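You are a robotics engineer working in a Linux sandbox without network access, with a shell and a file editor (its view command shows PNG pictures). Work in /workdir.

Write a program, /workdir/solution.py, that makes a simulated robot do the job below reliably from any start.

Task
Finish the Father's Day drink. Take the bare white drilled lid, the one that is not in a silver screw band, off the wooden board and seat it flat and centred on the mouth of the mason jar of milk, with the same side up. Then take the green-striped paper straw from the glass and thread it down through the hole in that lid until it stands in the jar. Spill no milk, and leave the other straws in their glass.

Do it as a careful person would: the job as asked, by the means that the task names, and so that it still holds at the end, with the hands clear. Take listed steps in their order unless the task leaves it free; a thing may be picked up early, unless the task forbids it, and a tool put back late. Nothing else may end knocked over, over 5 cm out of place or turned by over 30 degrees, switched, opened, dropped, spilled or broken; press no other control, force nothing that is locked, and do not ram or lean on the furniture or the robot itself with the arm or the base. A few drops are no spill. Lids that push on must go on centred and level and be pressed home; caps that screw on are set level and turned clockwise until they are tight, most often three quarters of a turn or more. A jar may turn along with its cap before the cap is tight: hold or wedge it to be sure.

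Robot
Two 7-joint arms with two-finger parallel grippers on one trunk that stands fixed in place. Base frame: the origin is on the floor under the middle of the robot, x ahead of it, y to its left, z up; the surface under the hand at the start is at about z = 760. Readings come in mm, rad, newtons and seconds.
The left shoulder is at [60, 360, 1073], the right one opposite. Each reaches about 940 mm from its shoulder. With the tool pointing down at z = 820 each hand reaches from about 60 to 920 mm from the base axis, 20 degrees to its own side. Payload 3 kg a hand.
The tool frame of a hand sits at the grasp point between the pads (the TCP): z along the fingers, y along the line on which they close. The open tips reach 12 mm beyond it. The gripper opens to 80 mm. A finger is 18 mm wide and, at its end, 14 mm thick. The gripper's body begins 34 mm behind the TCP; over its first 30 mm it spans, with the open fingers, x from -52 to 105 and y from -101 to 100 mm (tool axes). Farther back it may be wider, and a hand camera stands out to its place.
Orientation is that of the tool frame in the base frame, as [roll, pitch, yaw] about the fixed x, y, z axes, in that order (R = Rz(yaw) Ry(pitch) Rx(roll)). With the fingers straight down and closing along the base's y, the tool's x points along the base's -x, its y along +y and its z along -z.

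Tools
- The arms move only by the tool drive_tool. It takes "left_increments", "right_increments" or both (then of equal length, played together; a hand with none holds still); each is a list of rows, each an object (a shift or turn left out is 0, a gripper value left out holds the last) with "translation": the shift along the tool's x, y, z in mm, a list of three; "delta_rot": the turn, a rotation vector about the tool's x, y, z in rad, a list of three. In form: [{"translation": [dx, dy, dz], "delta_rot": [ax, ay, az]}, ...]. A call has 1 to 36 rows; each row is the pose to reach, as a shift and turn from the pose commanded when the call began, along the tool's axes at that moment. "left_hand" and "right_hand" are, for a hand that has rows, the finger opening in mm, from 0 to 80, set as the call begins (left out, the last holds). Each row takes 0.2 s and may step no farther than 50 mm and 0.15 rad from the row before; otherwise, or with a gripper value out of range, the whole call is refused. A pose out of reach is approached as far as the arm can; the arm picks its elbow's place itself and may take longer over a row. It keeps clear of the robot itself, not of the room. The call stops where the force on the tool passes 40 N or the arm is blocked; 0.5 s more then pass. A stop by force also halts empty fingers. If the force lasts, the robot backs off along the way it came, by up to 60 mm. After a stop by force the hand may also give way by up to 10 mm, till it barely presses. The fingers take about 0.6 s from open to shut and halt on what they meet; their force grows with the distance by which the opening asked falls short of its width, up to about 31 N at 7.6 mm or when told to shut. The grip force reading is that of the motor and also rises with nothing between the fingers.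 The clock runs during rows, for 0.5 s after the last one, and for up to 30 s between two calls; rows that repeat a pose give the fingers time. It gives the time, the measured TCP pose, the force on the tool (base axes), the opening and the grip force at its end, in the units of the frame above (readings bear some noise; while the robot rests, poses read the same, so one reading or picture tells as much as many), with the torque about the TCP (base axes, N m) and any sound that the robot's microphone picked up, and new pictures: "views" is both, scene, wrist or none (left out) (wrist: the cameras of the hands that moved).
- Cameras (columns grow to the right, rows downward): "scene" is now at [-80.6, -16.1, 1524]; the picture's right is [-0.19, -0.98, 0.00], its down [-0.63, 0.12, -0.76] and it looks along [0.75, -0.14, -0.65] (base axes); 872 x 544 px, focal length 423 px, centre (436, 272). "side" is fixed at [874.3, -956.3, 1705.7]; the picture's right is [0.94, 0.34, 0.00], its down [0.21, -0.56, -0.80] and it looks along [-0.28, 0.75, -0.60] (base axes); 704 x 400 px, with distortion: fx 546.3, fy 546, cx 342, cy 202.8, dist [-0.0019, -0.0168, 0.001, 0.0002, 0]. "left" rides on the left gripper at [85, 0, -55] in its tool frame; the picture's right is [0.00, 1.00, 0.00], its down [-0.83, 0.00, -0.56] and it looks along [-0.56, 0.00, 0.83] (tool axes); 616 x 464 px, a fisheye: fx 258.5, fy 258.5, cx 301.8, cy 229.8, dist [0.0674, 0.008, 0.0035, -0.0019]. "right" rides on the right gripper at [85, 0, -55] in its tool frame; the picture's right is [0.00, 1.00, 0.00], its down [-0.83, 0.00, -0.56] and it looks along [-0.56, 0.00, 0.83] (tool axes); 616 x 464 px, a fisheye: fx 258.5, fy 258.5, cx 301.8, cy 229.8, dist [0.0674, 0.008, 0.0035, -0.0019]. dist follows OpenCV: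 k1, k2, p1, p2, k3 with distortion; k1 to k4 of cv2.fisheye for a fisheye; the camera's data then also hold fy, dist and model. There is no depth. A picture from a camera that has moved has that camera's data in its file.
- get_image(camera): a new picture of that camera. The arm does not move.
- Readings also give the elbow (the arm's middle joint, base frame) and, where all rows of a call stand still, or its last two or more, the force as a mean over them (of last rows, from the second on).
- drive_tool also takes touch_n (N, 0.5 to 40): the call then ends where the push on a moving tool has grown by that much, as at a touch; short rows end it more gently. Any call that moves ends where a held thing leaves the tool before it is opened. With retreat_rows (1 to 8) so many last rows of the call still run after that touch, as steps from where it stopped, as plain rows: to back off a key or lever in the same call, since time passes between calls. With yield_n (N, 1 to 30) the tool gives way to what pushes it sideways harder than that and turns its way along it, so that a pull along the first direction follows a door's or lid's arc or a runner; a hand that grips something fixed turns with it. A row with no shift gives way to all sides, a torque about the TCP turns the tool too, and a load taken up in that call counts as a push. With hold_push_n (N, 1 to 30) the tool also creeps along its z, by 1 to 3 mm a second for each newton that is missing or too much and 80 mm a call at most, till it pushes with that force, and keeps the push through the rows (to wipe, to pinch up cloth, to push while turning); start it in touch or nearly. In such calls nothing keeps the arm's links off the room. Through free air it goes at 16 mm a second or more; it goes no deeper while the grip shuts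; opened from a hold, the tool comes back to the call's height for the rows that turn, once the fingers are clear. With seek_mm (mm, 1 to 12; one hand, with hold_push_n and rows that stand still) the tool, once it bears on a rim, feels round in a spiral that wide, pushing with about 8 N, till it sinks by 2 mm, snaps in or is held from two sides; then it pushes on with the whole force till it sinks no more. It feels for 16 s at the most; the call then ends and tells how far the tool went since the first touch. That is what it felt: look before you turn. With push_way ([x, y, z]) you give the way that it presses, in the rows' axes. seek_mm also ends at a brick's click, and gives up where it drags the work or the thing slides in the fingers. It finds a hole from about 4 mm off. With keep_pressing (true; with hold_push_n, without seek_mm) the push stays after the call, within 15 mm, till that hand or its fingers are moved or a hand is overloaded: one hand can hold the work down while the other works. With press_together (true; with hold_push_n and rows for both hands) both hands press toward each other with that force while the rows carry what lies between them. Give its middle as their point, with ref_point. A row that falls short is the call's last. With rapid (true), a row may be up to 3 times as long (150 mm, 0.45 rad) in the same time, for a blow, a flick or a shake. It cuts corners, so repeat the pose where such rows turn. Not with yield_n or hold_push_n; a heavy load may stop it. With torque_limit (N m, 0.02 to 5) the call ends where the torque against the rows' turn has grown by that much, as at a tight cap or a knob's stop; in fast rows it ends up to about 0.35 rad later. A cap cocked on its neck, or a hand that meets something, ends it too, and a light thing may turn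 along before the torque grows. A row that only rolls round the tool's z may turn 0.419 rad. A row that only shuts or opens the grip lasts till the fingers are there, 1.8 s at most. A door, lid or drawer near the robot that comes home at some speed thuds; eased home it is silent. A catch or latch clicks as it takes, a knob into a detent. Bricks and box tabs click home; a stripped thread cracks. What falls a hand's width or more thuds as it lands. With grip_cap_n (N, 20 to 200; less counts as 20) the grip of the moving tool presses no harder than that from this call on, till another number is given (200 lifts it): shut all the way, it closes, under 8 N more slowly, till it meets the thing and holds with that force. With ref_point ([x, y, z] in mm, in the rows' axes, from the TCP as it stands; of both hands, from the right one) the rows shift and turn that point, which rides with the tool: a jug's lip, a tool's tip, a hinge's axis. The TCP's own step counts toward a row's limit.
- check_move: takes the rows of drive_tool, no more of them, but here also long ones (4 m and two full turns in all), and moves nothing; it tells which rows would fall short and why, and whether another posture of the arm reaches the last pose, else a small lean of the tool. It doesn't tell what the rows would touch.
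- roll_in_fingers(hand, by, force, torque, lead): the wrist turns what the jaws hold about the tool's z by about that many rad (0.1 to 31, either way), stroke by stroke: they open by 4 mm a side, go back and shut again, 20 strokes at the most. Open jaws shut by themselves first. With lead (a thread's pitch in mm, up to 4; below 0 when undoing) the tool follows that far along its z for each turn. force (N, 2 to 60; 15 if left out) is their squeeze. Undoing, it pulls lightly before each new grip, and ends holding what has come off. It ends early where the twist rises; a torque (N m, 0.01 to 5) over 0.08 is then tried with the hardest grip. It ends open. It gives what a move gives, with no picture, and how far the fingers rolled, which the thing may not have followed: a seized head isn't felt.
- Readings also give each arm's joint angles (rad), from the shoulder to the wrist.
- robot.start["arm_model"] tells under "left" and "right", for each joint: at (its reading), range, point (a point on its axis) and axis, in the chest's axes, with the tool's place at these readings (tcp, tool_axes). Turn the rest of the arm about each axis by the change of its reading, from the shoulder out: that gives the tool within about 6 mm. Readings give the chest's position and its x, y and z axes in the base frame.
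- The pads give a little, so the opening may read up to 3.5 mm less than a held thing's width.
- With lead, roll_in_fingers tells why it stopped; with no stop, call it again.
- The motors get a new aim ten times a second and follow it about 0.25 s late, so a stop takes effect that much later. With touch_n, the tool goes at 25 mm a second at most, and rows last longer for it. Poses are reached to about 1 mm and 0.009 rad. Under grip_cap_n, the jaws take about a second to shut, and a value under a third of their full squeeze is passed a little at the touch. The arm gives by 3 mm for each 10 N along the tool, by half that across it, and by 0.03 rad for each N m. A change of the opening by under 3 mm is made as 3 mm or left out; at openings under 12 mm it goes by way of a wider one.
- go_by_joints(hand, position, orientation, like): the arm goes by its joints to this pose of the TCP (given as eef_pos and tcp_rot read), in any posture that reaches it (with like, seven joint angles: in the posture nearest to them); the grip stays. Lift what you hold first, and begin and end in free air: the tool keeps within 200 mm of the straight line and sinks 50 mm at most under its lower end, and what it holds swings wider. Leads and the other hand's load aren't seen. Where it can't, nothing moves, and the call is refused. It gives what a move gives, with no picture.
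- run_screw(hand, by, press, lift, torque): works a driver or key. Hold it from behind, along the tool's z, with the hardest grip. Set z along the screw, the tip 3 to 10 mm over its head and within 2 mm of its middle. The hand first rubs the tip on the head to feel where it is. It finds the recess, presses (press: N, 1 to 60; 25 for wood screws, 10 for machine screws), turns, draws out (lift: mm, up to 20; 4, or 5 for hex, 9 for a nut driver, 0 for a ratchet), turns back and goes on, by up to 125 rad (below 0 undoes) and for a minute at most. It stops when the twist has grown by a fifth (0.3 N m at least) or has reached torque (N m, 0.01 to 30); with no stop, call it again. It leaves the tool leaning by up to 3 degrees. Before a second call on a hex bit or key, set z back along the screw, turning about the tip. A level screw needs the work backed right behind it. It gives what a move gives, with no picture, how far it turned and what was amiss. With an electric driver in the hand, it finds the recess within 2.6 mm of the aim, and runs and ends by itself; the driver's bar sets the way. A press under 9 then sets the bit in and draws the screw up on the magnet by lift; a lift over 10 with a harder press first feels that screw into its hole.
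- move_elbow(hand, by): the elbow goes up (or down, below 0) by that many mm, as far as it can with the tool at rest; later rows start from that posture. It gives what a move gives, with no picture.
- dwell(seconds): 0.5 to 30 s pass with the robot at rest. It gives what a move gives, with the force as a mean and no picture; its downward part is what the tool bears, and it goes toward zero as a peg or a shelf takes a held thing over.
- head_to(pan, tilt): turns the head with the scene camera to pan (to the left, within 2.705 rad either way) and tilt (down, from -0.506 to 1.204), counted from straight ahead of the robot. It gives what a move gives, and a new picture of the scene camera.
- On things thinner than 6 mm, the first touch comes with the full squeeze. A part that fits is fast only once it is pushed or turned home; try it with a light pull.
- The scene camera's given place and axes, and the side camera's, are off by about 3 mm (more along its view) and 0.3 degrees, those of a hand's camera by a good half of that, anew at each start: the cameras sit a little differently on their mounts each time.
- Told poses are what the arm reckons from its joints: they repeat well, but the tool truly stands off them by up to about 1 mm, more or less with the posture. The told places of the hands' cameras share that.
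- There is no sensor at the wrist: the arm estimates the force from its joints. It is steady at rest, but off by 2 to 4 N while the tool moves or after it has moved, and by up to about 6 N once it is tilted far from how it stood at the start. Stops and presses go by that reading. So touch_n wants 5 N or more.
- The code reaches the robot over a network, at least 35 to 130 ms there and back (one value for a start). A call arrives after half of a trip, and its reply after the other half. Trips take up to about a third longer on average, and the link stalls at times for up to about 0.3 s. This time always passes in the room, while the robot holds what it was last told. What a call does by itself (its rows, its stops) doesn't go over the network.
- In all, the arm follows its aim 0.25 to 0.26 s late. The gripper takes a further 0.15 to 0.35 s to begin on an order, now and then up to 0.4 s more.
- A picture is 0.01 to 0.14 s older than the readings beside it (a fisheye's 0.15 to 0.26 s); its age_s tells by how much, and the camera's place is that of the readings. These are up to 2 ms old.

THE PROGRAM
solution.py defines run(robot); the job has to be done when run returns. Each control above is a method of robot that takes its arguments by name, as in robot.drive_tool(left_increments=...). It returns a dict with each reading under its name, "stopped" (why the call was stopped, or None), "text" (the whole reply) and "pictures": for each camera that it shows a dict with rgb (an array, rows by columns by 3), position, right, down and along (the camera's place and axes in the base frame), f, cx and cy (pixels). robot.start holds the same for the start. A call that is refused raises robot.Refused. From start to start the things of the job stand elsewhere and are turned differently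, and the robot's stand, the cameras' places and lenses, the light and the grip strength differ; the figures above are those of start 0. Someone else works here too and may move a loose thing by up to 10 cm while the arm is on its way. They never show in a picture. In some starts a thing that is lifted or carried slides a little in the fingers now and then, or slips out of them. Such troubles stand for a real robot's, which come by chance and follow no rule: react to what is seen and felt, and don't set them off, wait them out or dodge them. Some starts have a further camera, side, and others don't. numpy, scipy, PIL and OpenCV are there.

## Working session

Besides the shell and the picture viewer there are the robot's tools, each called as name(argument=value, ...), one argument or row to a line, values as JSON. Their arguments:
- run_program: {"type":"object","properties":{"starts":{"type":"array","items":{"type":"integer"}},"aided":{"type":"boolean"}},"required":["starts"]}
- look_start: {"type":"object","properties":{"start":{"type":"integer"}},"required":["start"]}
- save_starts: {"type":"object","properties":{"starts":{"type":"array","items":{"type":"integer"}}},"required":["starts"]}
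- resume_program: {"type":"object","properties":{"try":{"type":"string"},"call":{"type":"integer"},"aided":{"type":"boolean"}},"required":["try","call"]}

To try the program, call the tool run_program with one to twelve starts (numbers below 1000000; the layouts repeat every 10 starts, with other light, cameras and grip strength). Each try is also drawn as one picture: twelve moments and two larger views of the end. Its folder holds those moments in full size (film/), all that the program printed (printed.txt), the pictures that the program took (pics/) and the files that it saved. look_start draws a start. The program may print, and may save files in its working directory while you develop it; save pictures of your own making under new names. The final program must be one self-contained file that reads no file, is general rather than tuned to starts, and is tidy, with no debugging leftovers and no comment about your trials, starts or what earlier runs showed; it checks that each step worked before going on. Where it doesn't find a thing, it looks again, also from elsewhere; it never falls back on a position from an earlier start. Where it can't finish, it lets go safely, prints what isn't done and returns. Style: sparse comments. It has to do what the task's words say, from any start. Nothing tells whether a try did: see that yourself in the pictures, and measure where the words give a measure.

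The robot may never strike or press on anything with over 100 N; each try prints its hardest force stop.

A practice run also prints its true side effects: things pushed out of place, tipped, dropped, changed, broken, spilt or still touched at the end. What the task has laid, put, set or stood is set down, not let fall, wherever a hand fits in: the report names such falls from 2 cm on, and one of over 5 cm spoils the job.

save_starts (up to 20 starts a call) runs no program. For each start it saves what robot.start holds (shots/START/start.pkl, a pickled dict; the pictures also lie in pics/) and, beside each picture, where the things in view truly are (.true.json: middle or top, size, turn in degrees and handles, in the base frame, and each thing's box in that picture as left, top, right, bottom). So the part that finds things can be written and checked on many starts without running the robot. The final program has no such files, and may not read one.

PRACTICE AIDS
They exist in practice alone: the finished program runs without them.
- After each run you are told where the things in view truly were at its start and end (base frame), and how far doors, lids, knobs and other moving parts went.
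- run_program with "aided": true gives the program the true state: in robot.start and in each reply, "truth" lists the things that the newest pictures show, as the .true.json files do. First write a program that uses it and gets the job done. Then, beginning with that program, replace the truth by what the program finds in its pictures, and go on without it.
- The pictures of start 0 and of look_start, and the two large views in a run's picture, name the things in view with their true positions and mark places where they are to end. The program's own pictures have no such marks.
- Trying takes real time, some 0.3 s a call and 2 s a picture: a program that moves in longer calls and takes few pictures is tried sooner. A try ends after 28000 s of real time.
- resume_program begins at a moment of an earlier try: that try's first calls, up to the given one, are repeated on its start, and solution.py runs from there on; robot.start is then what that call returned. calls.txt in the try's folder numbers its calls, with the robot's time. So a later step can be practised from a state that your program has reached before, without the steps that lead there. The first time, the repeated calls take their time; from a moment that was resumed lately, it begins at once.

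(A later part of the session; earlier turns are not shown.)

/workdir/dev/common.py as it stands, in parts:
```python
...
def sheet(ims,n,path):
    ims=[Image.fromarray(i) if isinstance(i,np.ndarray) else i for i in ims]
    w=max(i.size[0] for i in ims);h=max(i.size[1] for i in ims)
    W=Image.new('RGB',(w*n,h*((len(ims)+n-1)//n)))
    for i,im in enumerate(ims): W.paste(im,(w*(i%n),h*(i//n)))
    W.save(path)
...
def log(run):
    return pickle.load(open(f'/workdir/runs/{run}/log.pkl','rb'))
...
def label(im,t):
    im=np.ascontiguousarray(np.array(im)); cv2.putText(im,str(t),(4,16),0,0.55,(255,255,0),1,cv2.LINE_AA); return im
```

run_program(
  starts=[22,23,26,27,28],
  aided=true,
)

```text
start 22: the program ran to its end; ended at 29 s after 17 calls; force stops 0; side effects: none; picture: runs/029_start22/film.png
truly, at the start (base frame, mm): drilled jar lid middle [550.0, 220.0, 795.0], turned -90.0 degrees; mason jar middle [466.0, -124.0, 821.0], turned 103.0 degrees; paper straw middle [852.0, -176.0, 858.0], turned -156.0 degrees; bottle cap middle [510.0, -380.0, 977.0], turned -105.0 degrees; original almond milk bottle middle [510.0, -380.0, 871.0], turned -105.0 degrees; centre punch middle [666.0, -298.0, 765.0], turned -15.0 degrees; screw band middle [653.0, 133.0, 801.0], turned -15.0 degrees; clippers handle middle [663.0, -150.0, 765.0], turned to 20.0 degrees (shut 0.0, open 20.0); pilot-holed jar lid middle [653.0, 133.0, 796.0], turned -15.0 degrees; wire clippers middle [699.0, -161.0, 765.0], turned 70.0 degrees; drill chuck middle [753.0, 144.0, 796.0], turned to -0.0 degrees (shut 0.0, open 360.0); pine backing board middle [591.0, 290.0, 776.0], turned -90.0 degrees; kitchen scale tare button middle [664.0, -520.0, 779.0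], slid to -0.0 (shut 0.0, open 2.0); drill trigger middle [842.0, 156.0, 795.0], slid to -0.0 (shut 0.0, open 7.0); drill speed switch middle [815.0, 81.0, 794.0], slid to 0.0 (shut 0.0, open 9.0)
truly, at the end (base frame, mm): drilled jar lid middle [465.0, -124.0, 882.0], turned -90.0 degrees; mason jar middle [466.0, -124.0, 821.0], turned 103.0 degrees; paper straw middle [852.0, -176.0, 858.0], turned -156.0 degrees; bottle cap middle [510.0, -380.0, 977.0], turned -105.0 degrees; original almond milk bottle middle [510.0, -380.0, 871.0], turned -105.0 degrees; clippers handle middle [663.0, -150.0, 765.0], turned to 20.0 degrees (shut 0.0, open 20.0); wire clippers middle [699.0, -161.0, 765.0], turned 70.0 degrees; centre punch middle [666.0, -298.0, 765.0], turned -15.0 degrees; screw band middle [653.0, 133.0, 801.0], turned -15.0 degrees; pilot-holed jar lid middle [653.0, 133.0, 796.0], turned -15.0 degrees; paper straw middle [853.0, -143.0, 859.0], turned 110.0 degrees; kitchen scale tare button middle [664.0, -520.0, 779.0], slid to -0.0 (shut 0.0, open 2.0)
truly, parts that move: clippers handle turns from 0 (shut) to 20 (open) degrees: 20 at the start, 20 to 20 on the way, 20 at the end; drill chuck turns from 0 (shut) to 360 (open) degrees: -0 at the start, -0 to -0 on the way, -0 at the end; kitchen scale tare button slides from 0 (shut) to 2 (open) mm: -0 at the start, -0 to -0 on the way, -0 at the end; drill trigger slides from 0 (shut) to 7 (open) mm: -0 at the start, -0 to -0 on the way, -0 at the end; drill speed switch slides from 0 (shut) to 9 (open) mm: 0 at the start, 0 to 0 on the way, 0 at the end; drill direction switch slides from -4 (shut) to 4 (open) mm: 4 at the start, 4 to 4 on the way, 4 at the end
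0 [550.0, 220.0, 795.0] 0
seated ([465.0, -124.0, 882.0], -90.0, 0)

start 23: the program ran to its end; ended at 28 s after 17 calls; force stops 0; side effects: none; picture: runs/029_start23/film.png
truly, at the start (base frame, mm): drilled jar lid middle [600.0, 170.0, 795.0], turned -90.0 degrees; mason jar middle [515.0, -103.0, 821.0], turned 158.0 degrees; paper straw middle [902.0, -226.0, 858.0], turned -156.0 degrees; bottle cap middle [560.0, -430.0, 977.0], turned -105.0 degrees; original almond milk bottle middle [560.0, -430.0, 871.0], turned -105.0 degrees; screw band middle [703.0, 83.0, 801.0], turned -15.0 degrees; pilot-holed jar lid middle [703.0, 83.0, 796.0], turned -15.0 degrees; pine backing board middle [641.0, 240.0, 776.0], turned -90.0 degrees; drill chuck middle [803.0, 94.0, 796.0], turned to -0.0 degrees (shut 0.0, open 360.0)
truly, at the end (base frame, mm): drilled jar lid middle [515.0, -103.0, 882.0], turned -90.0 degrees; mason jar middle [515.0, -103.0, 821.0], turned 158.0 degrees; paper straw middle [902.0, -226.0, 858.0], turned -156.0 degrees; bottle cap middle [560.0, -430.0, 977.0], turned -105.0 degrees; original almond milk bottle middle [560.0, -430.0, 871.0], turned -105.0 degrees; clippers handle middle [713.0, -200.0, 765.0], turned to 20.0 degrees (shut 0.0, open 20.0); screw band middle [703.0, 83.0, 801.0], turned -15.0 degrees; pilot-holed jar lid middle [703.0, 83.0, 796.0], turned -15.0 degrees; wire clippers middle [749.0, -211.0, 765.0], turned 70.0 degrees; centre punch middle [716.0, -348.0, 765.0], turned -15.0 degrees; drill chuck middle [803.0, 94.0, 796.0], turned to -0.0 degrees (shut 0.0, open 360.0); paper straw middle [903.0, -193.0, 859.0], turned 110.0 degrees; drill speed switch middle [865.0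, 31.0, 794.0], slid to 0.0 (shut 0.0, open 9.0); pine backing board middle [641.0, 240.0, 776.0], turned -90.0 degrees
truly, parts that move: drill chuck turns from 0 (shut) to 360 (open) degrees: -0 at the start, -0 to -0 on the way, -0 at the end; drill trigger slides from 0 (shut) to 7 (open) mm: -0 at the start, -0 to -0 on the way, -0 at the end; drill speed switch slides from 0 (shut) to 9 (open) mm: 0 at the start, 0 to 0 on the way, 0 at the end; drill direction switch slides from -4 (shut) to 4 (open) mm: 4 at the start, 4 to 4 on the way, 4 at the end; clippers handle turns from 0 (shut) to 20 (open) degrees: 20 at the start, 20 to 20 on the way, 20 at the end
0 [600.0, 170.0, 795.0] 0
seated ([515.0, -103.0, 882.0], -90.0, 0)

start 26: the program ran to its end; ended at 58 s after 39 calls; force stops 0; side effects: none; picture: runs/029_start26/film.png
truly, at the start (base frame, mm): drilled jar lid middle [600.0, 220.0, 795.0], turned -90.0 degrees; mason jar middle [495.0, -94.0, 821.0], turned -82.0 degrees; paper straw middle [902.0, -176.0, 858.0], turned -156.0 degrees; bottle cap middle [560.0, -380.0, 977.0], turned -105.0 degrees; screw band middle [703.0, 133.0, 801.0], turned -15.0 degrees; pilot-holed jar lid middle [703.0, 133.0, 796.0], turned -15.0 degrees; pine backing board middle [641.0, 290.0, 776.0], turned -90.0 degrees; drill chuck middle [803.0, 144.0, 796.0], turned to -0.0 degrees (shut 0.0, open 360.0); original almond milk bottle middle [560.0, -380.0, 871.0], turned -105.0 degrees; drill speed switch middle [865.0, 80.0, 794.0], slid to 0.0 (shut 0.0, open 9.0); drill trigger middle [892.0, 155.0, 795.0], slid to -0.0 (shut 0.0, open 7.0); cordless drill middle [918.0, 155.0, 794.0], turned 153.0 degrees
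truly, at the end (base frame, mm): drilled jar lid middle [495.0, -95.0, 882.0], turned -83.0 degrees; mason jar middle [495.0, -94.0, 821.0], turned -82.0 degrees; paper straw middle [902.0, -176.0, 858.0], turned -156.0 degrees; bottle cap middle [560.0, -380.0, 977.0], turned -105.0 degrees; original almond milk bottle middle [560.0, -380.0, 871.0], turned -105.0 degrees; clippers handle middle [713.0, -150.0, 765.0], turned to 20.0 degrees (shut 0.0, open 20.0); wire clippers middle [749.0, -162.0, 765.0], turned 70.0 degrees; screw band middle [703.0, 133.0, 801.0], turned -15.0 degrees; pilot-holed jar lid middle [703.0, 133.0, 796.0], turned -15.0 degrees; centre punch middle [716.0, -298.0, 765.0], turned -15.0 degrees; paper straw middle [903.0, -144.0, 859.0], turned 110.0 degrees
truly, parts that move: drill chuck turns from 0 (shut) to 360 (open) degrees: -0 at the start, -0 to -0 on the way, -0 at the end; drill speed switch slides from 0 (shut) to 9 (open) mm: 0 at the start, 0 to 0 on the way, 0 at the end; drill trigger slides from 0 (shut) to 7 (open) mm: -0 at the start, -0 to -0 on the way, -0 at the end; clippers handle turns from 0 (shut) to 20 (open) degrees: 20 at the start, 20 to 20 on the way, 20 at the end; drill direction switch slides from -4 (shut) to 4 (open) mm: 4 at the start, 4 to 4 on the way, 4 at the end
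0 [600.0, 220.0, 795.0] 0
1 [601.0, 216.0, 795.0] 0
2 [603.0, 217.0, 795.0] 0
3 [596.0, 216.0, 795.0] 0
seated ([495.0, -95.0, 882.0], -83.0, 0)

start 27: the program ran to its end; ended at 30 s after 20 calls; force stops 0; side effects: none; picture: runs/029_start27/film.png
truly, at the start (base frame, mm): drilled jar lid middle [600.0, 170.0, 795.0], turned -90.0 degrees; mason jar middle [480.0, -78.0, 821.0], turned 159.0 degrees; paper straw middle [902.0, -226.0, 858.0], turned -156.0 degrees; bottle cap middle [560.0, -430.0, 977.0], turned -105.0 degrees; original almond milk bottle middle [560.0, -430.0, 871.0], turned -105.0 degrees; pine backing board middle [641.0, 240.0, 776.0], turned -90.0 degrees; screw band middle [703.0, 83.0, 801.0], turned -15.0 degrees; pilot-holed jar lid middle [703.0, 83.0, 796.0], turned -15.0 degrees; centre punch middle [716.0, -348.0, 765.0], turned -15.0 degrees; clippers handle middle [713.0, -200.0, 765.0], turned to 20.0 degrees (shut 0.0, open 20.0); wire clippers middle [749.0, -211.0, 765.0], turned 70.0 degrees; kitchen scale tare button middle [714.0, -570.0, 779.0], slid to -0.0 (shut 0.0, open 2.0); drill chuck middle [803.0, 94.0, 796.0], turned to -0.0 degrees (shut 0.0, open 360.0)
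truly, at the end (base frame, mm): drilled jar lid middle [483.0, -78.0, 882.0], turned -84.0 degrees; mason jar middle [480.0, -78.0, 821.0], turned 159.0 degrees; paper straw middle [902.0, -226.0, 858.0], turned -156.0 degrees; bottle cap middle [560.0, -430.0, 977.0], turned -105.0 degrees; original almond milk bottle middle [560.0, -430.0, 871.0], turned -105.0 degrees; wood shaving middle [582.0, 138.0, 794.0], turned -170.0 degrees; screw band middle [703.0, 83.0, 801.0], turned -15.0 degrees; pilot-holed jar lid middle [703.0, 83.0, 796.0], turned -15.0 degrees; clippers handle middle [713.0, -200.0, 765.0], turned to 20.0 degrees (shut 0.0, open 20.0); wire clippers middle [749.0, -211.0, 765.0], turned 70.0 degrees; drill chuck middle [803.0, 94.0, 796.0], turned to -0.0 degrees (shut 0.0, open 360.0); pine backing board middle [641.0, 240.0, 776.0], turned -90.0 degrees
truly, parts that move: clippers handle turns from 0 (shut) to 20 (open) degrees: 20 at the start, 20 to 20 on the way, 20 at the end; kitchen scale tare button slides from 0 (shut) to 2 (open) mm: -0 at the start, -0 to -0 on the way, -0 at the end; drill chuck turns from 0 (shut) to 360 (open) degrees: -0 at the start, -0 to -0 on the way, -0 at the end; drill trigger slides from 0 (shut) to 7 (open) mm: -0 at the start, -0 to -0 on the way, -0 at the end; drill speed switch slides from 0 (shut) to 9 (open) mm: 0 at the start, 0 to 0 on the way, 0 at the end; drill direction switch slides from -4 (shut) to 4 (open) mm: 4 at the start, 4 to 4 on the way, 4 at the end
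0 [600.0, 170.0, 795.0] 0
1 [600.0, 196.0, 795.0] 0
2 [483.0, -78.0, 882.0] 0

start 28: the program ran to its end; ended at 29 s after 17 calls; force stops 0; side effects: none; picture: runs/029_start28/film.png
truly, at the start (base frame, mm): drilled jar lid middle [550.0, 220.0, 795.0], turned -90.0 degrees; mason jar middle [456.0, -59.0, 821.0], turned -114.0 degrees; paper straw middle [852.0, -176.0, 858.0], turned -156.0 degrees; bottle cap middle [510.0, -380.0, 977.0], turned -105.0 degrees; original almond milk bottle middle [510.0, -380.0, 871.0], turned -105.0 degrees; screw band middle [653.0, 133.0, 801.0], turned -15.0 degrees; pilot-holed jar lid middle [653.0, 133.0, 796.0], turned -15.0 degrees; pine backing board middle [591.0, 290.0, 776.0], turned -90.0 degrees; paper straw middle [853.0, -144.0, 859.0], turned 110.0 degrees; centre punch middle [666.0, -298.0, 765.0], turned -15.0 degrees
truly, at the end (base frame, mm): drilled jar lid middle [456.0, -59.0, 882.0], turned -87.0 degrees; mason jar middle [456.0, -59.0, 821.0], turned -114.0 degrees; paper straw middle [852.0, -176.0, 858.0], turned -156.0 degrees; bottle cap middle [510.0, -380.0, 977.0], turned -105.0 degrees; original almond milk bottle middle [510.0, -380.0, 871.0], turned -105.0 degrees; clippers handle middle [663.0, -150.0, 765.0], turned to 20.0 degrees (shut 0.0, open 20.0); screw band middle [653.0, 133.0, 801.0], turned -15.0 degrees; pilot-holed jar lid middle [653.0, 133.0, 796.0], turned -15.0 degrees; wire clippers middle [699.0, -162.0, 765.0], turned 70.0 degrees; centre punch middle [666.0, -298.0, 765.0], turned -15.0 degrees; drill chuck middle [753.0, 144.0, 796.0], turned to -0.0 degrees (shut 0.0, open 360.0); paper straw middle [853.0, -144.0, 859.0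], turned 110.0 degrees; kitchen scale tare button middle [664.0, -520.0, 779.0], slid to -0.0 (shut 0.0, open 2.0)
truly, parts that move: kitchen scale tare button slides from 0 (shut) to 2 (open) mm: -0 at the start, -0 to -0 on the way, -0 at the end; drill chuck turns from 0 (shut) to 360 (open) degrees: -0 at the start, -0 to -0 on the way, -0 at the end; drill trigger slides from 0 (shut) to 7 (open) mm: -0 at the start, -0 to -0 on the way, -0 at the end; drill speed switch slides from 0 (shut) to 9 (open) mm: 0 at the start, 0 to 0 on the way, 0 at the end; drill direction switch slides from -4 (shut) to 4 (open) mm: 4 at the start, 4 to 4 on the way, 4 at the end; clippers handle turns from 0 (shut) to 20 (open) degrees: 20 at the start, 20 to 20 on the way, 20 at the end
0 [550.0, 220.0, 795.0] 0
seated ([456.0, -59.0, 882.0], -87.0, 0)
```

```bash
cd /workdir; ls; ls dev runs; cat dev/lib1.py; cat dev/view.py; cat dev/common.py
```

```text
dev
pics
runs
shots
solution.py
start0
dev:
common.py
e1.py
e10.py
e11.py
e12.py
e13.py
e14.py
e15.py
e16.py
e17.py
e18.py
e2.py
e3.py
e4.py
e5.py
e6.py
e7.py
e8.py
e9.py
keys.py
lib0.py
lib1.py
p1.py
p2.py
v1.py
v2.py
v3.py
v4.py
view.py

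runs:
002_start9
003_start1
004_start0
005_start0
005_start2
006_start0
006_start2
007_start0
007_start2
007_start4
007_start5
008_start0
008_start2
008_start4
009_start0
010_start0
010_start1
010_start2
010_start3
010_start4
010_start5
011_start0
011_start1
011_start2
011_start3
011_start4
011_start5
012_start0
012_start1
013_start20
013_start21
013_start22
014_start20
014_start21
015_start21
016_start21
017_start21
017_start22
017_start23
017_start24
017_start25
017_start26
017_start27
017_start28
017_start29
018_start28
019_start21
020_start21
021_start28
022_start22
022_start23
022_start24
022_start25
022_start26
022_start27
022_start29
023_start0
023_start2
023_start20
023_start21
023_start25
023_start4
024_start0
024_start22
024_start23
024_start28
025_start0
026_start0
026_start22
026_start23
026_start28
027_start0
027_start24
027_start26
027_start27
027_start28
027_start29
028_start0
028_start24
029_start22
029_start23
029_start26
029_start27
029_start28
import numpy as np, cv2
from scipy.spatial.transform import Rotation as Rot

UP = np.array([0.0, 0.0, 1.0])
CAMERA = np.array([85.0, 0.0, -55.0])
def unit(v):
    v = np.asarray(v, float); return v / np.linalg.norm(v)
def turn(axis, a):
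    return Rot.from_euler(axis, a).as_matrix()
def down(yaw=0.0, lean=0.0):
    return turn('z', yaw) @ turn('y', -lean) @ np.diag([-1.0, 1.0, -1.0])

class Hand:
    def __init__(self, robot, side, st):
        self.robot, self.side, self.st = robot, side, st
        self.shoulder = np.array([60.0, 360.0 if side == 'left' else -360.0, 1073.0])
        self.read(robot.start)
        self.aim = self.pos, self.rot
    def read(self, reply):
        self.st.update(reply)
        self.pos = np.array(reply[self.side + '_eef_pos'], float)
        self.rot = Rot.from_euler('xyz', reply[self.side + '_tcp_rot']).as_matrix()
        self.opening = reply[self.side + '_opening']
        self.squeeze = reply[self.side + '_grip_force']
        self.force = np.array(reply[self.side + '_ft_force'])
    def bearing(self, p):
        return np.arctan2(p[1] - self.shoulder[1], p[0] - self.shoulder[0])
    def drive(self, rows, opening=None, **kw):
        kw[self.side + '_increments'] = rows
        if opening is not None: kw[self.side + '_hand'] = float(opening)
        reply = self.robot.drive_tool(**kw)
        self.read(reply)
        return reply['stopped']
    def move(self, pos, rot=None, opening=None, step=35.0, **kw):
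        pos = np.asarray(pos, float)
        rot = self.aim[1] if rot is None else rot
        p0, r0 = self.aim
        d, w = r0.T @ (pos - p0), Rot.from_matrix(r0.T @ rot).as_rotvec()
        n = int(np.clip(np.ceil(max(np.linalg.norm(d) / step, np.linalg.norm(w) / 0.12)), 1, 35))
        parts = np.minimum(np.arange(1, n + 2) / n, 1)
        stopped = self.drive([{'translation': (d * k).tolist(), 'delta_rot': (w * k).tolist()} for k in parts], opening, **kw)
        e, a = np.linalg.norm(self.pos - pos), Rot.from_matrix(self.rot.T @ rot).magnitude()
        there = not stopped and e < 2 and a < 0.02
        self.aim = (pos, rot) if there else (self.pos, self.rot)
        if 0: print('  off', self.side, np.round(pos), 'by %.1f %.3f' % (e, a), self.force, (stopped or '')[:62])
        return there
    def grip(self, opening, rows=2):
        return self.drive([{}] * rows, opening)
    def look(self, tag=''):
        reply = self.robot.get_image(camera=self.side)
        self.st.update(reply)
        log_picture(self, tag, self.st)
        return reply['pictures'][self.side]

import pickle
LOG = []
def log_picture(hand, tag, reply):
    LOG.append(dict(tag=tag, side=hand.side, pic=reply['pictures'][hand.side], truth=reply.get('truth'),
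                    st={k: v for k, v in reply.items() if k not in ('pictures', 'truth', 'text', 'arm_model')}))
def save_log():
    pickle.dump(LOG, open('log.pkl', 'wb'))
SEEN = {}
def truth(st, name):
    T = [t for t in st.get('truth', []) if t['name'] == name]
    if T: SEEN[name] = T[0]
    return SEEN[name]
def tr(st, name):
    t = truth(st, name); return t['centre'], t['yaw'], t['tilt']
class View:
    """One picture with the geometry of its camera."""

    def __init__(self, picture):
        self.eye = np.array(picture['position'], float)
        self.axes = np.array([picture[k] for k in ('right', 'down', 'along')], float)
        self.focal = np.array([picture['f'], picture.get('fy', picture['f'])])
        self.middle = np.array([picture['cx'], picture['cy']])
        self.lens = picture['dist'] if picture.get('model') == 'fisheye' else None
        self.log = np.log(picture['rgb'].astype(np.float32) + 12)

    def project(self, points):
        p = (np.asarray(points, float) - self.eye) @ self.axes.T
        if self.lens is None:
            return self.middle + self.focal * p[..., :2] / np.maximum(p[..., 2:], 1e-3)
        r = np.maximum(np.hypot(p[..., 0], p[..., 1]), 1e-9)
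        angle = np.arctan2(r, p[..., 2])
        bent = angle * np.polyval([*self.lens[::-1], 1.0], np.minimum(angle, 1.5) ** 2)
        return self.middle + self.focal * p[..., :2] * (bent / r)[..., None]

    def sample(self, points, image=None):
        image = self.log if image is None else image
        at = self.project(points)
        rows_columns = np.stack([at[..., 1], at[..., 0]])
        if image.ndim == 2:
            return ndimage.map_coordinates(image, rows_columns, order=1, mode='nearest')
        return np.stack([ndimage.map_coordinates(image[..., c], rows_columns, order=1, mode='nearest')
                         for c in range(image.shape[2])], -1)

    def pixel_size(self, point):
        return np.linalg.norm(point - self.eye) / self.focal[0]
import pickle, json, glob, numpy as np, cv2
from PIL import Image
def load(s):
    d=pickle.load(open(f'/workdir/shots/{s}/start.pkl','rb'))
    T={}
    for f in glob.glob(f'/workdir/shots/{s}/pics/*.true.json'):
        for t in json.load(open(f))['things']: T[t['name']]=t
    return d,T
def project(p,P):
    P=np.asarray(P,float); d=P-p['position']
    x,y,z=d@p['right'],d@p['down'],d@p['along']
    if p.get('model')=='fisheye':
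        r=np.hypot(x,y); th=np.arctan2(r,z); k=p['dist']; t2=th*th
        td=th*(1+t2*(k[0]+t2*(k[1]+t2*(k[2]+t2*k[3])))); s=td/np.maximum(r,1e-9)
        return np.stack([p['cx']+p['f']*x*s,p['cy']+p['fy']*y*s],-1)
    x=x/z;y=y/z
    if 'dist' in p:
        k1,k2,p1,p2,k3=p['dist']; r2=x*x+y*y; g=1+r2*(k1+r2*(k2+r2*k3))
        x,y=x*g+2*p1*x*y+p2*(r2+2*x*x), y*g+p1*(r2+2*y*y)+2*p2*x*y
    return np.stack([p['cx']+p['f']*x,p['cy']+p.get('fy',p['f'])*y],-1)
def crop(im,c,h,scale):
    c=np.round(c).astype(int)
    I=Image.fromarray(im).crop((c[0]-h,c[1]-h,c[0]+h,c[1]+h))
    return I.resize((int(2*h*scale),)*2,Image.BICUBIC)
def sheet(ims,n,path):
    ims=[Image.fromarray(i) if isinstance(i,np.ndarray) else i for i in ims]
    w=max(i.size[0] for i in ims);h=max(i.size[1] for i in ims)
    W=Image.new('RGB',(w*n,h*((len(ims)+n-1)//n)))
    for i,im in enumerate(ims): W.paste(im,(w*(i%n),h*(i//n)))
    W.save(path)
def pic(f):
    p=json.load(open(f.replace('.png','.json')))
    for k in ('position','right','down','along','dist'):
        if k in p: p[k]=np.array(p[k],float)
    p['rgb']=np.array(Image.open(f).convert('RGB'))
    return p
def log(run):
    return pickle.load(open(f'/workdir/runs/{run}/log.pkl','rb'))
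def tagged(L,tag):
    return [e for e in L if e['tag']==tag]
def tru(e,name):
    T=[t for t in (e['truth'] or []) if t['name']==name]
    return np.array(T[0]['centre'],float) if T else None
def label(im,t):
    im=np.ascontiguousarray(np.array(im)); cv2.putText(im,str(t),(4,16),0,0.55,(255,255,0),1,cv2.LINE_AA); return im
```

```bash
cd /workdir; cat dev/p1.py; echo -------; cat dev/p2.py; echo -------; cat dev/v3.py; echo ------; cat dev/e11.py
```

```text
import sys; sys.path.insert(0,'dev')
from common import *
from scipy import ndimage
import time
exec(open('dev/view.py').read())
def grid(lo,hi,cell,z):
    xs=np.arange(lo[0],hi[0],cell); ys=np.arange(lo[1],hi[1],cell)
    X,Y=np.meshgrid(xs,ys,indexing='ij')
    return np.stack([X,Y,np.full_like(X,z)],-1)
def flat(v,P):
    at=v.project(P).astype(np.float32)
    return cv2.remap(v.log,at[...,0],at[...,1],cv2.INTER_LINEAR,borderMode=cv2.BORDER_REPLICATE)
def rings(img,r,cell,g0=0.012,blur=0.8):
    g=cv2.GaussianBlur(img.mean(-1),(0,0),blur)
    gx,gy=np.gradient(g,cell)
    n=gx*gx+gy*gy+g0*g0
    a,b=(gx*gx-gy*gy)/n,2*gx*gy/n
    k=int(r/cell+4); X,Y=np.mgrid[-k:k+1,-k:k+1]*cell
    d=np.hypot(X,Y); w=np.exp(-0.5*((d-r)/(0.7*cell))**2); w/=w.sum(); t=2*np.arctan2(Y,X)
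    return cv2.filter2D(a,-1,(w*np.cos(t)).astype(np.float32))+cv2.filter2D(b,-1,(w*np.sin(t)).astype(np.float32))
if __name__=='__main__':
  lo,hi,cell=(330,-520),(900,420),1.5
  for s in range(20):
    d,T=load(s); jar=np.array(T['mason jar']['centre']); lid=np.array(T['drilled jar lid']['centre'])
    t0=time.time(); out=[]
    tot=0
    for cam in ('left','right','scene'):
        v=View(d['pictures'][cam]); S=[]
        for z,r in ((830,35),(879,30.5)):
            P=grid(lo,hi,cell,z); S.append(rings(flat(v,P),r,cell,0.004))
        near=np.hypot(*(P[...,:2]-jar[:2]).transpose(2,0,1))
        for q in S+[S[0]+S[1]]: out.append('%.2f/%.2f'%(q[near<4].max(),q[near>25].max()))
        out.append('|'); tot=tot+S[0]+S[1]
    print(s,' '.join(out),'%.2f/%.2f'%(tot[near<4].max(),tot[near>25].max()),round(time.time()-t0,2))
-------
exec(open('dev/p1.py').read().split("if __name__")[0])
lo,hi,cell=(330,-520),(900,520),1.5
ims=[]
for s in range(20):
    d,T=load(s); band=np.array(T['screw band']['centre']); lid=np.array(T['drilled jar lid']['centre'])
    if s==0: print({k:[q for q in p if q!='rgb'] for k,p in d['pictures'].items()})
    assert 'dist' not in d['pictures']['scene']
    out=[]; tot=0
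    P=grid(lo,hi,cell,796)
    near=np.hypot(*(P[...,:2]-lid[:2]).transpose(2,0,1)); nb=np.hypot(*(P[...,:2]-band[:2]).transpose(2,0,1))
    for cam in ('left','right','scene'):
        v=View(d['pictures'][cam]); F=flat(v,P)
        S=[rings(F,33.5,cell,0.012),rings(F,4,cell,0.03)]
        for q in S: out.append('%.2f/%.2f/%.2f'%(q[near<4].max(),q[nb<20].max(),q[(near>25)&(nb>20)].max()))
        out.append('|'); tot=tot+S[0]+0.5*S[1]
        if s%2==0 and cam=='left':
            for c in (lid,band):
                ims.append(np.clip(np.exp(flat(v,grid(c[:2]-55,c[:2]+55,0.5,796)))-12,0,255).astype(np.uint8))
    q=tot
    print(s,' '.join(out),'%.2f/%.2f/%.2f'%(q[near<4].max(),q[nb<20].max(),q[(near>25)&(nb>20)].max()))
sheet(ims,8,'/tmp/a.png')
-------
import sys; sys.path.insert(0,'dev')
from common import *
ims=[]
def green(rgb):
    l=np.log(cv2.GaussianBlur(rgb.astype(np.float32),(0,0),0.7)+12)
    m=l.mean(-1); ref=np.median(l[(m>np.percentile(m,50))],0); l=l-ref
    return np.minimum(l[...,1]-l[...,0],l[...,1]-l[...,2]+0.0)
for run in ('014_start20','017_start25'):
  L=log(run)
  E=[e for e in L if e['tag'] in ('survey','straw70','straw20')]
  for e in (E[0],E[1],E[2],E[4]):
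    ims.append(label(e['pic']['rgb'],e['tag']))
  for e in (E[0],E[1],E[2],E[4]):
    g=green(e['pic']['rgb']); ims.append(np.repeat(np.clip(g*1200,0,255).astype(np.uint8)[...,None],3,-1))
ims=[cv2.resize(i,(462,348),interpolation=cv2.INTER_AREA) for i in ims]
sheet(ims,4,'/tmp/a.png')
------
def run(robot):
    try: job(robot)
    finally: save_log()
def job(robot):
    st = {}
    L, R = Hand(robot, 'left', st), Hand(robot, 'right', st)
    LID, JAR, STRAW = 'drilled jar lid', 'mason jar', 'paper straw'
    c = lambda n: np.array(truth(st, n)['centre'], float)
    lid, jar = c(LID), c(JAR)
    green = [t for t in st['truth'] if t['name'] == STRAW]
    straw0 = lid + [302, -396, 63]
    park = {L: [430, 380, 1120], R: [430, -450, 1150]}
    def pick(H):
        lid = c(LID); Q = down(H.bearing(lid))
        H.move(lid + [0, 0, 130], Q, 80); H.look('lid130'); moved('lid', lid, c(LID)); lid = c(LID)
        H.move(lid + [0, 0, 45], Q); H.look('lid45'); lid = c(LID)
        H.move(lid + [0, 0, 17], Q)
        H.move(lid + [0, 0, 5], Q, step=1, touch_n=5)
        z = H.pos[2] + 0.3
        H.move([lid[0], lid[1], z], Q); H.look('lidgrasp')
        H.grip(62, 4)
        H.move([lid[0], lid[1], z + 25], step=10); H.look('lidheld')
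        print('held', H.opening, H.squeeze, tr(st, LID), z)
        return z
    R.move(park[R], down())
    z = pick(L); H = L
    jar = c(JAR)
    if np.hypot(*(jar - L.shoulder)[:2]) > 780:
        spot = lid + [-30, -65, 0]
        L.move([spot[0], spot[1], z + 25], step=15); L.move([spot[0], spot[1], z + 0.5], step=8); L.grip(80, 3)
        L.move([spot[0], spot[1], 950]); L.move(park[L], down()); H = R
        R.move([spot[0] - 50, spot[1] - 50, 1050], down(R.bearing(spot)))
        z = pick(R)
    yaw = H.bearing(jar) - 1.5
    Q = down(yaw)
    H.move([H.pos[0], H.pos[1], 1030], step=25)
    if H is R: Q = down(-1.4)
    H.move([jar[0], jar[1], 1030] - 85 * Q[:, 0], Q, step=25); H.look('jartop'); moved('jar', jar, c(JAR)); jar = c(JAR)
    H.move([jar[0], jar[1], 1000], step=20); H.look('jar100'); jar = c(JAR)
    H.move([jar[0], jar[1], 940], step=20); H.look('jar45'); jar = c(JAR)
    print('held', H.opening, H.squeeze, tr(st, LID))
    if H.opening < 60 or H.squeeze < 5: print('LOST LID'); return
    H.move([jar[0], jar[1], z + 92], step=15)
    H.move([jar[0], jar[1], z + 82], step=1, touch_n=5); print('touch', H.pos[2] - z, H.force, tr(st, LID))
    H.grip(80, 3)
    H.move([jar[0], jar[1], 935], step=15); H.look('seated45'); print('seated', tr(st, LID), tr(st, JAR))
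    H.move([jar[0], jar[1], 1030], step=25)
    H.move([jar[0], jar[1], 1030] - 85 * Q[:, 0], step=25); H.look('seatedtop')
    if H is L: L.move(park[L], down())
    for y, yaw in ((-60, 0.0), (-340, 0.3)):
        R.move([620, y, 1150], down(yaw, 0.2)); R.look('survey')
    S = [t for t in st['truth'] if t['name'] == STRAW]
    moved('straw', straw0, S[0]['centre'])
    straw = np.array(S[0]['centre'], float)
    az = np.radians(-157.5)
    ax = np.array([np.sin(.445) * np.cos(az), np.sin(.445) * np.sin(az), np.cos(.445)])
    top = straw + 98.5 * ax
    G = down(az + np.pi, 0.445) @ turn('z', -np.radians(22.5))
    for roll in (1.3, -0.7, 0):
        R.move(top + 70 * ax, G @ turn('z', roll), 40); R.look('straw70')
    moved('straw2', straw, c(STRAW)); top = c(STRAW) + 98.5 * ax
    R.move(top + 20 * ax, G, 26, step=20); R.look('straw20')
    R.move(top - 16 * ax, step=6)
    for k in range(12):
        R.grip(12.5 + 0.7 * (k % 5), 1); R.grip(5.8, 2); print('(%.1f %.1f)' % (R.opening, R.squeeze), end='')
        if R.squeeze > 0.9 and R.opening < 5.75: break
    R.look('strawgrip')
    R.move(top + 115 * ax, step=10); R.look('strawup'); print('lifted', R.opening, R.squeeze, tr(st, STRAW))
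    jar = c(JAR)
    b = L.bearing(jar); V = down(b + np.pi / 2)
    R.move([R.pos[0], R.pos[1], 1120], step=20)
    R.move([jar[0], jar[1], 1120], V, step=20); R.look('r55'); print('over', R.opening, R.squeeze, tr(st, STRAW), tr(st, JAR))
    W = down(b, 0.9)
    eye = np.array([jar[0] - 200 * np.cos(b), jar[1] - 200 * np.sin(b), 884 + 85])
    wp = eye - W @ CAMERA
    L.move(wp - 100 * np.array([np.cos(b), np.sin(b), 0]), W); L.move(wp, W)
    L.look('l55')
    for h in (25, 6):
        R.move([jar[0], jar[1], 884 + 181 + h], step=10); R.look('r%d' % h); L.look('l%d' % h)
    R.move([jar[0], jar[1], 884 + 181 - 12], step=2); R.look('rin'); L.look('lin')
    print('in', R.opening, R.squeeze, R.force, tr(st, STRAW), tr(st, LID))
    L.move(wp - 100 * np.array([np.cos(b), np.sin(b), 0]), W)
    if c(STRAW)[2] > 884 + 98.5 - 7: print('MISSED'); R.move(R.pos + [0, 0, 30]); return
    R.move([jar[0], jar[1], 768 + 181], step=6); R.look('rdeep'); L.look('ldeep')
    print('deep', R.opening, R.squeeze, R.force, tr(st, STRAW), tr(st, LID))
    R.grip(30, 3); R.move([jar[0], jar[1], 1050], step=15); R.look('rend'); L.look('lend')
    print('end', tr(st, STRAW), tr(st, LID), tr(st, JAR))

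def moved(n, a, b):
    if np.linalg.norm(np.subtract(a, b)) > 3: print('MOVED', n, a, b)
```

```bash
cd /workdir; cat dev/e15.py; echo -------; cat dev/e18.py; nproc; free -g; python3 -c "import cv2, numpy, scipy; print(cv2.__version__, numpy.__version__, scipy.__version__)"
```

```text
def run(robot):
    st = {}
    L, R = Hand(robot, 'left', st), Hand(robot, 'right', st)
    LID, JAR, STRAW = 'drilled jar lid', 'mason jar', 'paper straw'
    c = lambda n: np.array(truth(st, n)['centre'], float)
    lid = c(LID)
    L.move([430, 380, 1120], down())
    straw = lid + [302, -396, 63]
    az = np.radians(-157.5)
    ax = np.array([np.sin(.445) * np.cos(az), np.sin(.445) * np.sin(az), np.cos(.445)])
    top = straw + 98.5 * ax
    G = down(az + np.pi, 0.445) @ turn('z', -np.radians(26.5))
    R.move(top + 70 * ax, G, 40); R.look()
    R.move(top + 20 * ax, G, 26, step=20)
    R.move(top - 26 * ax, step=6)
    for k, ask in enumerate([5.7, 5.7, 5.7, 5.7, 5.5, 5.5, 5.3, 5.3, 5.2, 5.2, 5.2, 5.1, 5.1, 5.1, 5.1]):
        R.grip(12.5, 1); R.grip(ask, 2); print('(%.1f %.1f)' % (R.opening, R.squeeze), end='')
        if R.squeeze > 0.9 and R.opening < 5.75: break
    def inhand():
        S = [t for t in st['truth'] if t['name'] == STRAW]
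        u = min(S, key=lambda t: np.linalg.norm(t['centre'] - R.pos - 70 * R.rot[:, 2])) if S else None
        return tuple(int(v) for v in np.round(R.rot.T @ (np.array(u['centre']) - R.pos))) + (u['tilt'],) if u else None
    t0 = st['t']; last = inhand(); out = [last]
    R.move(top + 105 * ax, step=20)
    R.move([R.pos[0], R.pos[1], 1090], step=20)
    home = np.array([lid[0] - 50, lid[1] - 420, 1090])
    R.move(home + [60, 50, 0], down(0.4)); home[2] = 1060
    for k in range(40):
        R.move(home + [60 + 30 * (k % 2), 50, 0], step=15); R.look('k%d' % k) if k == 0 else None
        now = inhand()
        if now is None or last is None or np.abs(np.subtract(now, last)).max() > 1: out.append((round(st['t'] - t0), now, R.opening, R.squeeze)); last = now
        if now is None or abs(now[0]) + abs(now[1]) > 40: break
    print(out, round(st['t'] - t0))
-------
def run(robot):
    st = {}
    H, R = Hand(robot, 'left', st), Hand(robot, 'right', st); LID = 'drilled jar lid'
    R.move([430, -450, 1150], down())
    jar = np.array(truth(st, 'mason jar')['centre'], float)
    Q = down(-1.7)
    for trial in range(6):
        H.look(); u = truth(st, LID); lid = np.array(u['centre'], float)
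        print(trial, u['centre'], u['tilt'])
        if u['tilt'] > 5 or np.hypot(*(lid - jar)[:2]) < 130: break
        H.move([lid[0], lid[1], 950], Q, opening=80); H.move(lid + [0, 0, 30])
        H.move(lid + [0, 0, 11.5], step=6)
        H.grip(62, 4)
        H.move([lid[0], lid[1], 910], step=45)
        if trial == 0:
            for k in range(6):
                if H.squeeze > 5: H.move([lid[0], lid[1] + 60 * (1 - k % 2), 910], step=20)
        if H.squeeze > 5: H.move([jar[0], jar[1], 908], step=45)
        if H.squeeze > 5: H.move([jar[0], jar[1], 894], step=7)
        held = H.squeeze > 5
        H.grip(80, 2); H.move([H.pos[0], H.pos[1], 1030])
        if held: print('seated', tr(st, LID)); break
2
               total        used        free      shared  buff/cache   available
Mem:               3           0           3           0           0           3
Swap:              0           0           0
4.12.0 2.3.5 1.16.1
```

View /workdir/start0/pics/000_scene.png

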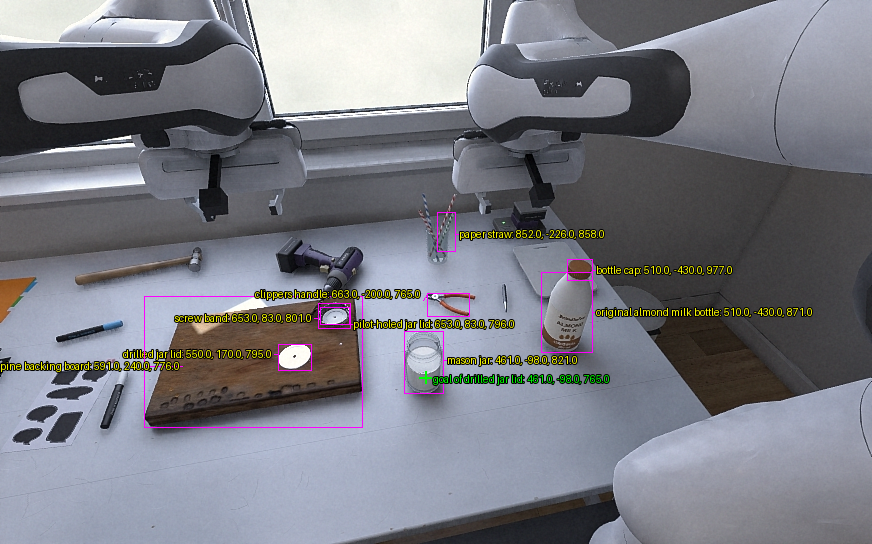

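```bash
cd /workdir; cat > /tmp/s.py <<'E'
import sys; sys.path.insert(0,'dev')
from common import *
L=log('014_start20')
print([e['tag'] for e in L])
ims=[label(cv2.resize(e['pic']['rgb'],(462,348),interpolation=cv2.INTER_AREA),e['tag']) for e in L if e['tag'] in ('lid130','lid45','lidheld','jartop','jar100','jar45','seated45','seatedtop','straw20','strawgrip','strawup','r25')]
sheet(ims,4,'/tmp/a.png')
for t in L[0]['truth']: print(t)
E
python3 /tmp/s.py
```

```text
['lid130', 'lid45', 'lidgrasp', 'lidheld', 'jartop', 'jar100', 'jar45', 'seated45', 'seatedtop', 'survey', 'survey', 'straw70', 'straw70', 'straw70', 'straw20', 'strawgrip', 'strawup', 'r55', 'l55', 'r25', 'l25', 'r6', 'l6', 'rin', 'lin']
{'name': 'drilled jar lid', 'centre': [550.0, 170.0, 795.0], 'size': [68.0, 68.0, 4.0], 'yaw': -90.0, 'tilt': 0, 'foot_top_z': [793.0, 797.0]}
{'name': 'mason jar', 'centre': [461.0, -98.0, 821.0], 'size': [76.0, 76.0, 122.0], 'yaw': -115.0, 'tilt': 0, 'foot_top_z': [760.0, 882.0]}
{'name': 'paper straw', 'centre': [852.0, -226.0, 858.0], 'size': [6.0, 6.0, 197.0], 'yaw': -156.0, 'tilt': 25, 'foot_top_z': [768.0, 949.0]}
{'name': 'pine backing board', 'centre': [591.0, 240.0, 776.0], 'size': [410.0, 268.0, 33.0], 'yaw': -90.0, 'tilt': 0, 'foot_top_z': [760.0, 793.0]}
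{'name': 'screw band', 'centre': [653.0, 83.0, 801.0], 'size': [72.0, 72.0, 16.0], 'yaw': -15.0, 'tilt': 180, 'foot_top_z': [793.0, 808.0]}
{'name': 'pilot-holed jar lid', 'centre': [653.0, 83.0, 796.0], 'size': [68.0, 68.0, 4.0], 'yaw': -15.0, 'tilt': 180, 'foot_top_z': [794.0, 798.0]}
{'name': 'bottle cap', 'centre': [510.0, -430.0, 977.0], 'size': [45.0, 45.0, 17.0], 'yaw': -105.0, 'tilt': 0, 'foot_top_z': [968.0, 985.0]}
{'name': 'drill chuck', 'centre': [753.0, 94.0, 796.0], 'moves': 'turns', 'axis': [-0.89, 0.45, 0.02], 'pivot': [734.0, 104.0, 797.0], 'now': -0.0, 'shut_open': [0.0, 360.0]}
{'name': 'original almond milk bottle', 'centre': [510.0, -430.0, 871.0], 'size': [86.0, 86.0, 222.0], 'yaw': -105.0, 'tilt': 0, 'foot_top_z': [760.0, 982.0]}
{'name': 'drill trigger', 'centre': [842.0, 106.0, 795.0], 'moves': 'slides', 'axis': [0.89, -0.45, -0.02], 'now': -0.0, 'shut_open': [0.0, 7.0]}
{'name': 'drill speed switch', 'centre': [815.0, 31.0, 794.0], 'moves': 'slides', 'axis': [0.89, -0.45, -0.02], 'now': 0.0, 'shut_open': [0.0, 9.0]}
{'name': 'drill direction switch', 'centre': [849.0, 81.0, 798.0], 'moves': 'slides', 'axis': [0.02, -0.01, 1.0], 'now': 4.0, 'shut_open': [-4.0, 4.0]}
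{'name': 'cordless drill', 'centre': [868.0, 105.0, 794.0], 'size': [137.0, 66.0, 178.0], 'yaw': 153.0, 'tilt': 90, 'foot_top_z': [760.0, 829.0]}
{'name': 'battery pack', 'centre': [916.0, 188.0, 794.0], 'size': [84.0, 66.0, 58.0], 'yaw': 153.0, 'tilt': 90, 'foot_top_z': [760.0, 828.0]}
{'name': 'chalk marker', 'centre': [532.0, 531.0, 768.0], 'size': [15.0, 15.0, 124.0], 'yaw': -86.0, 'tilt': 90, 'foot_top_z': [758.0, 778.0]}
{'name': 'marker cap', 'centre': [582.0, 535.0, 768.0], 'size': [17.0, 19.0, 35.0], 'yaw': -86.0, 'tilt': 90, 'foot_top_z': [756.0, 779.0]}
```

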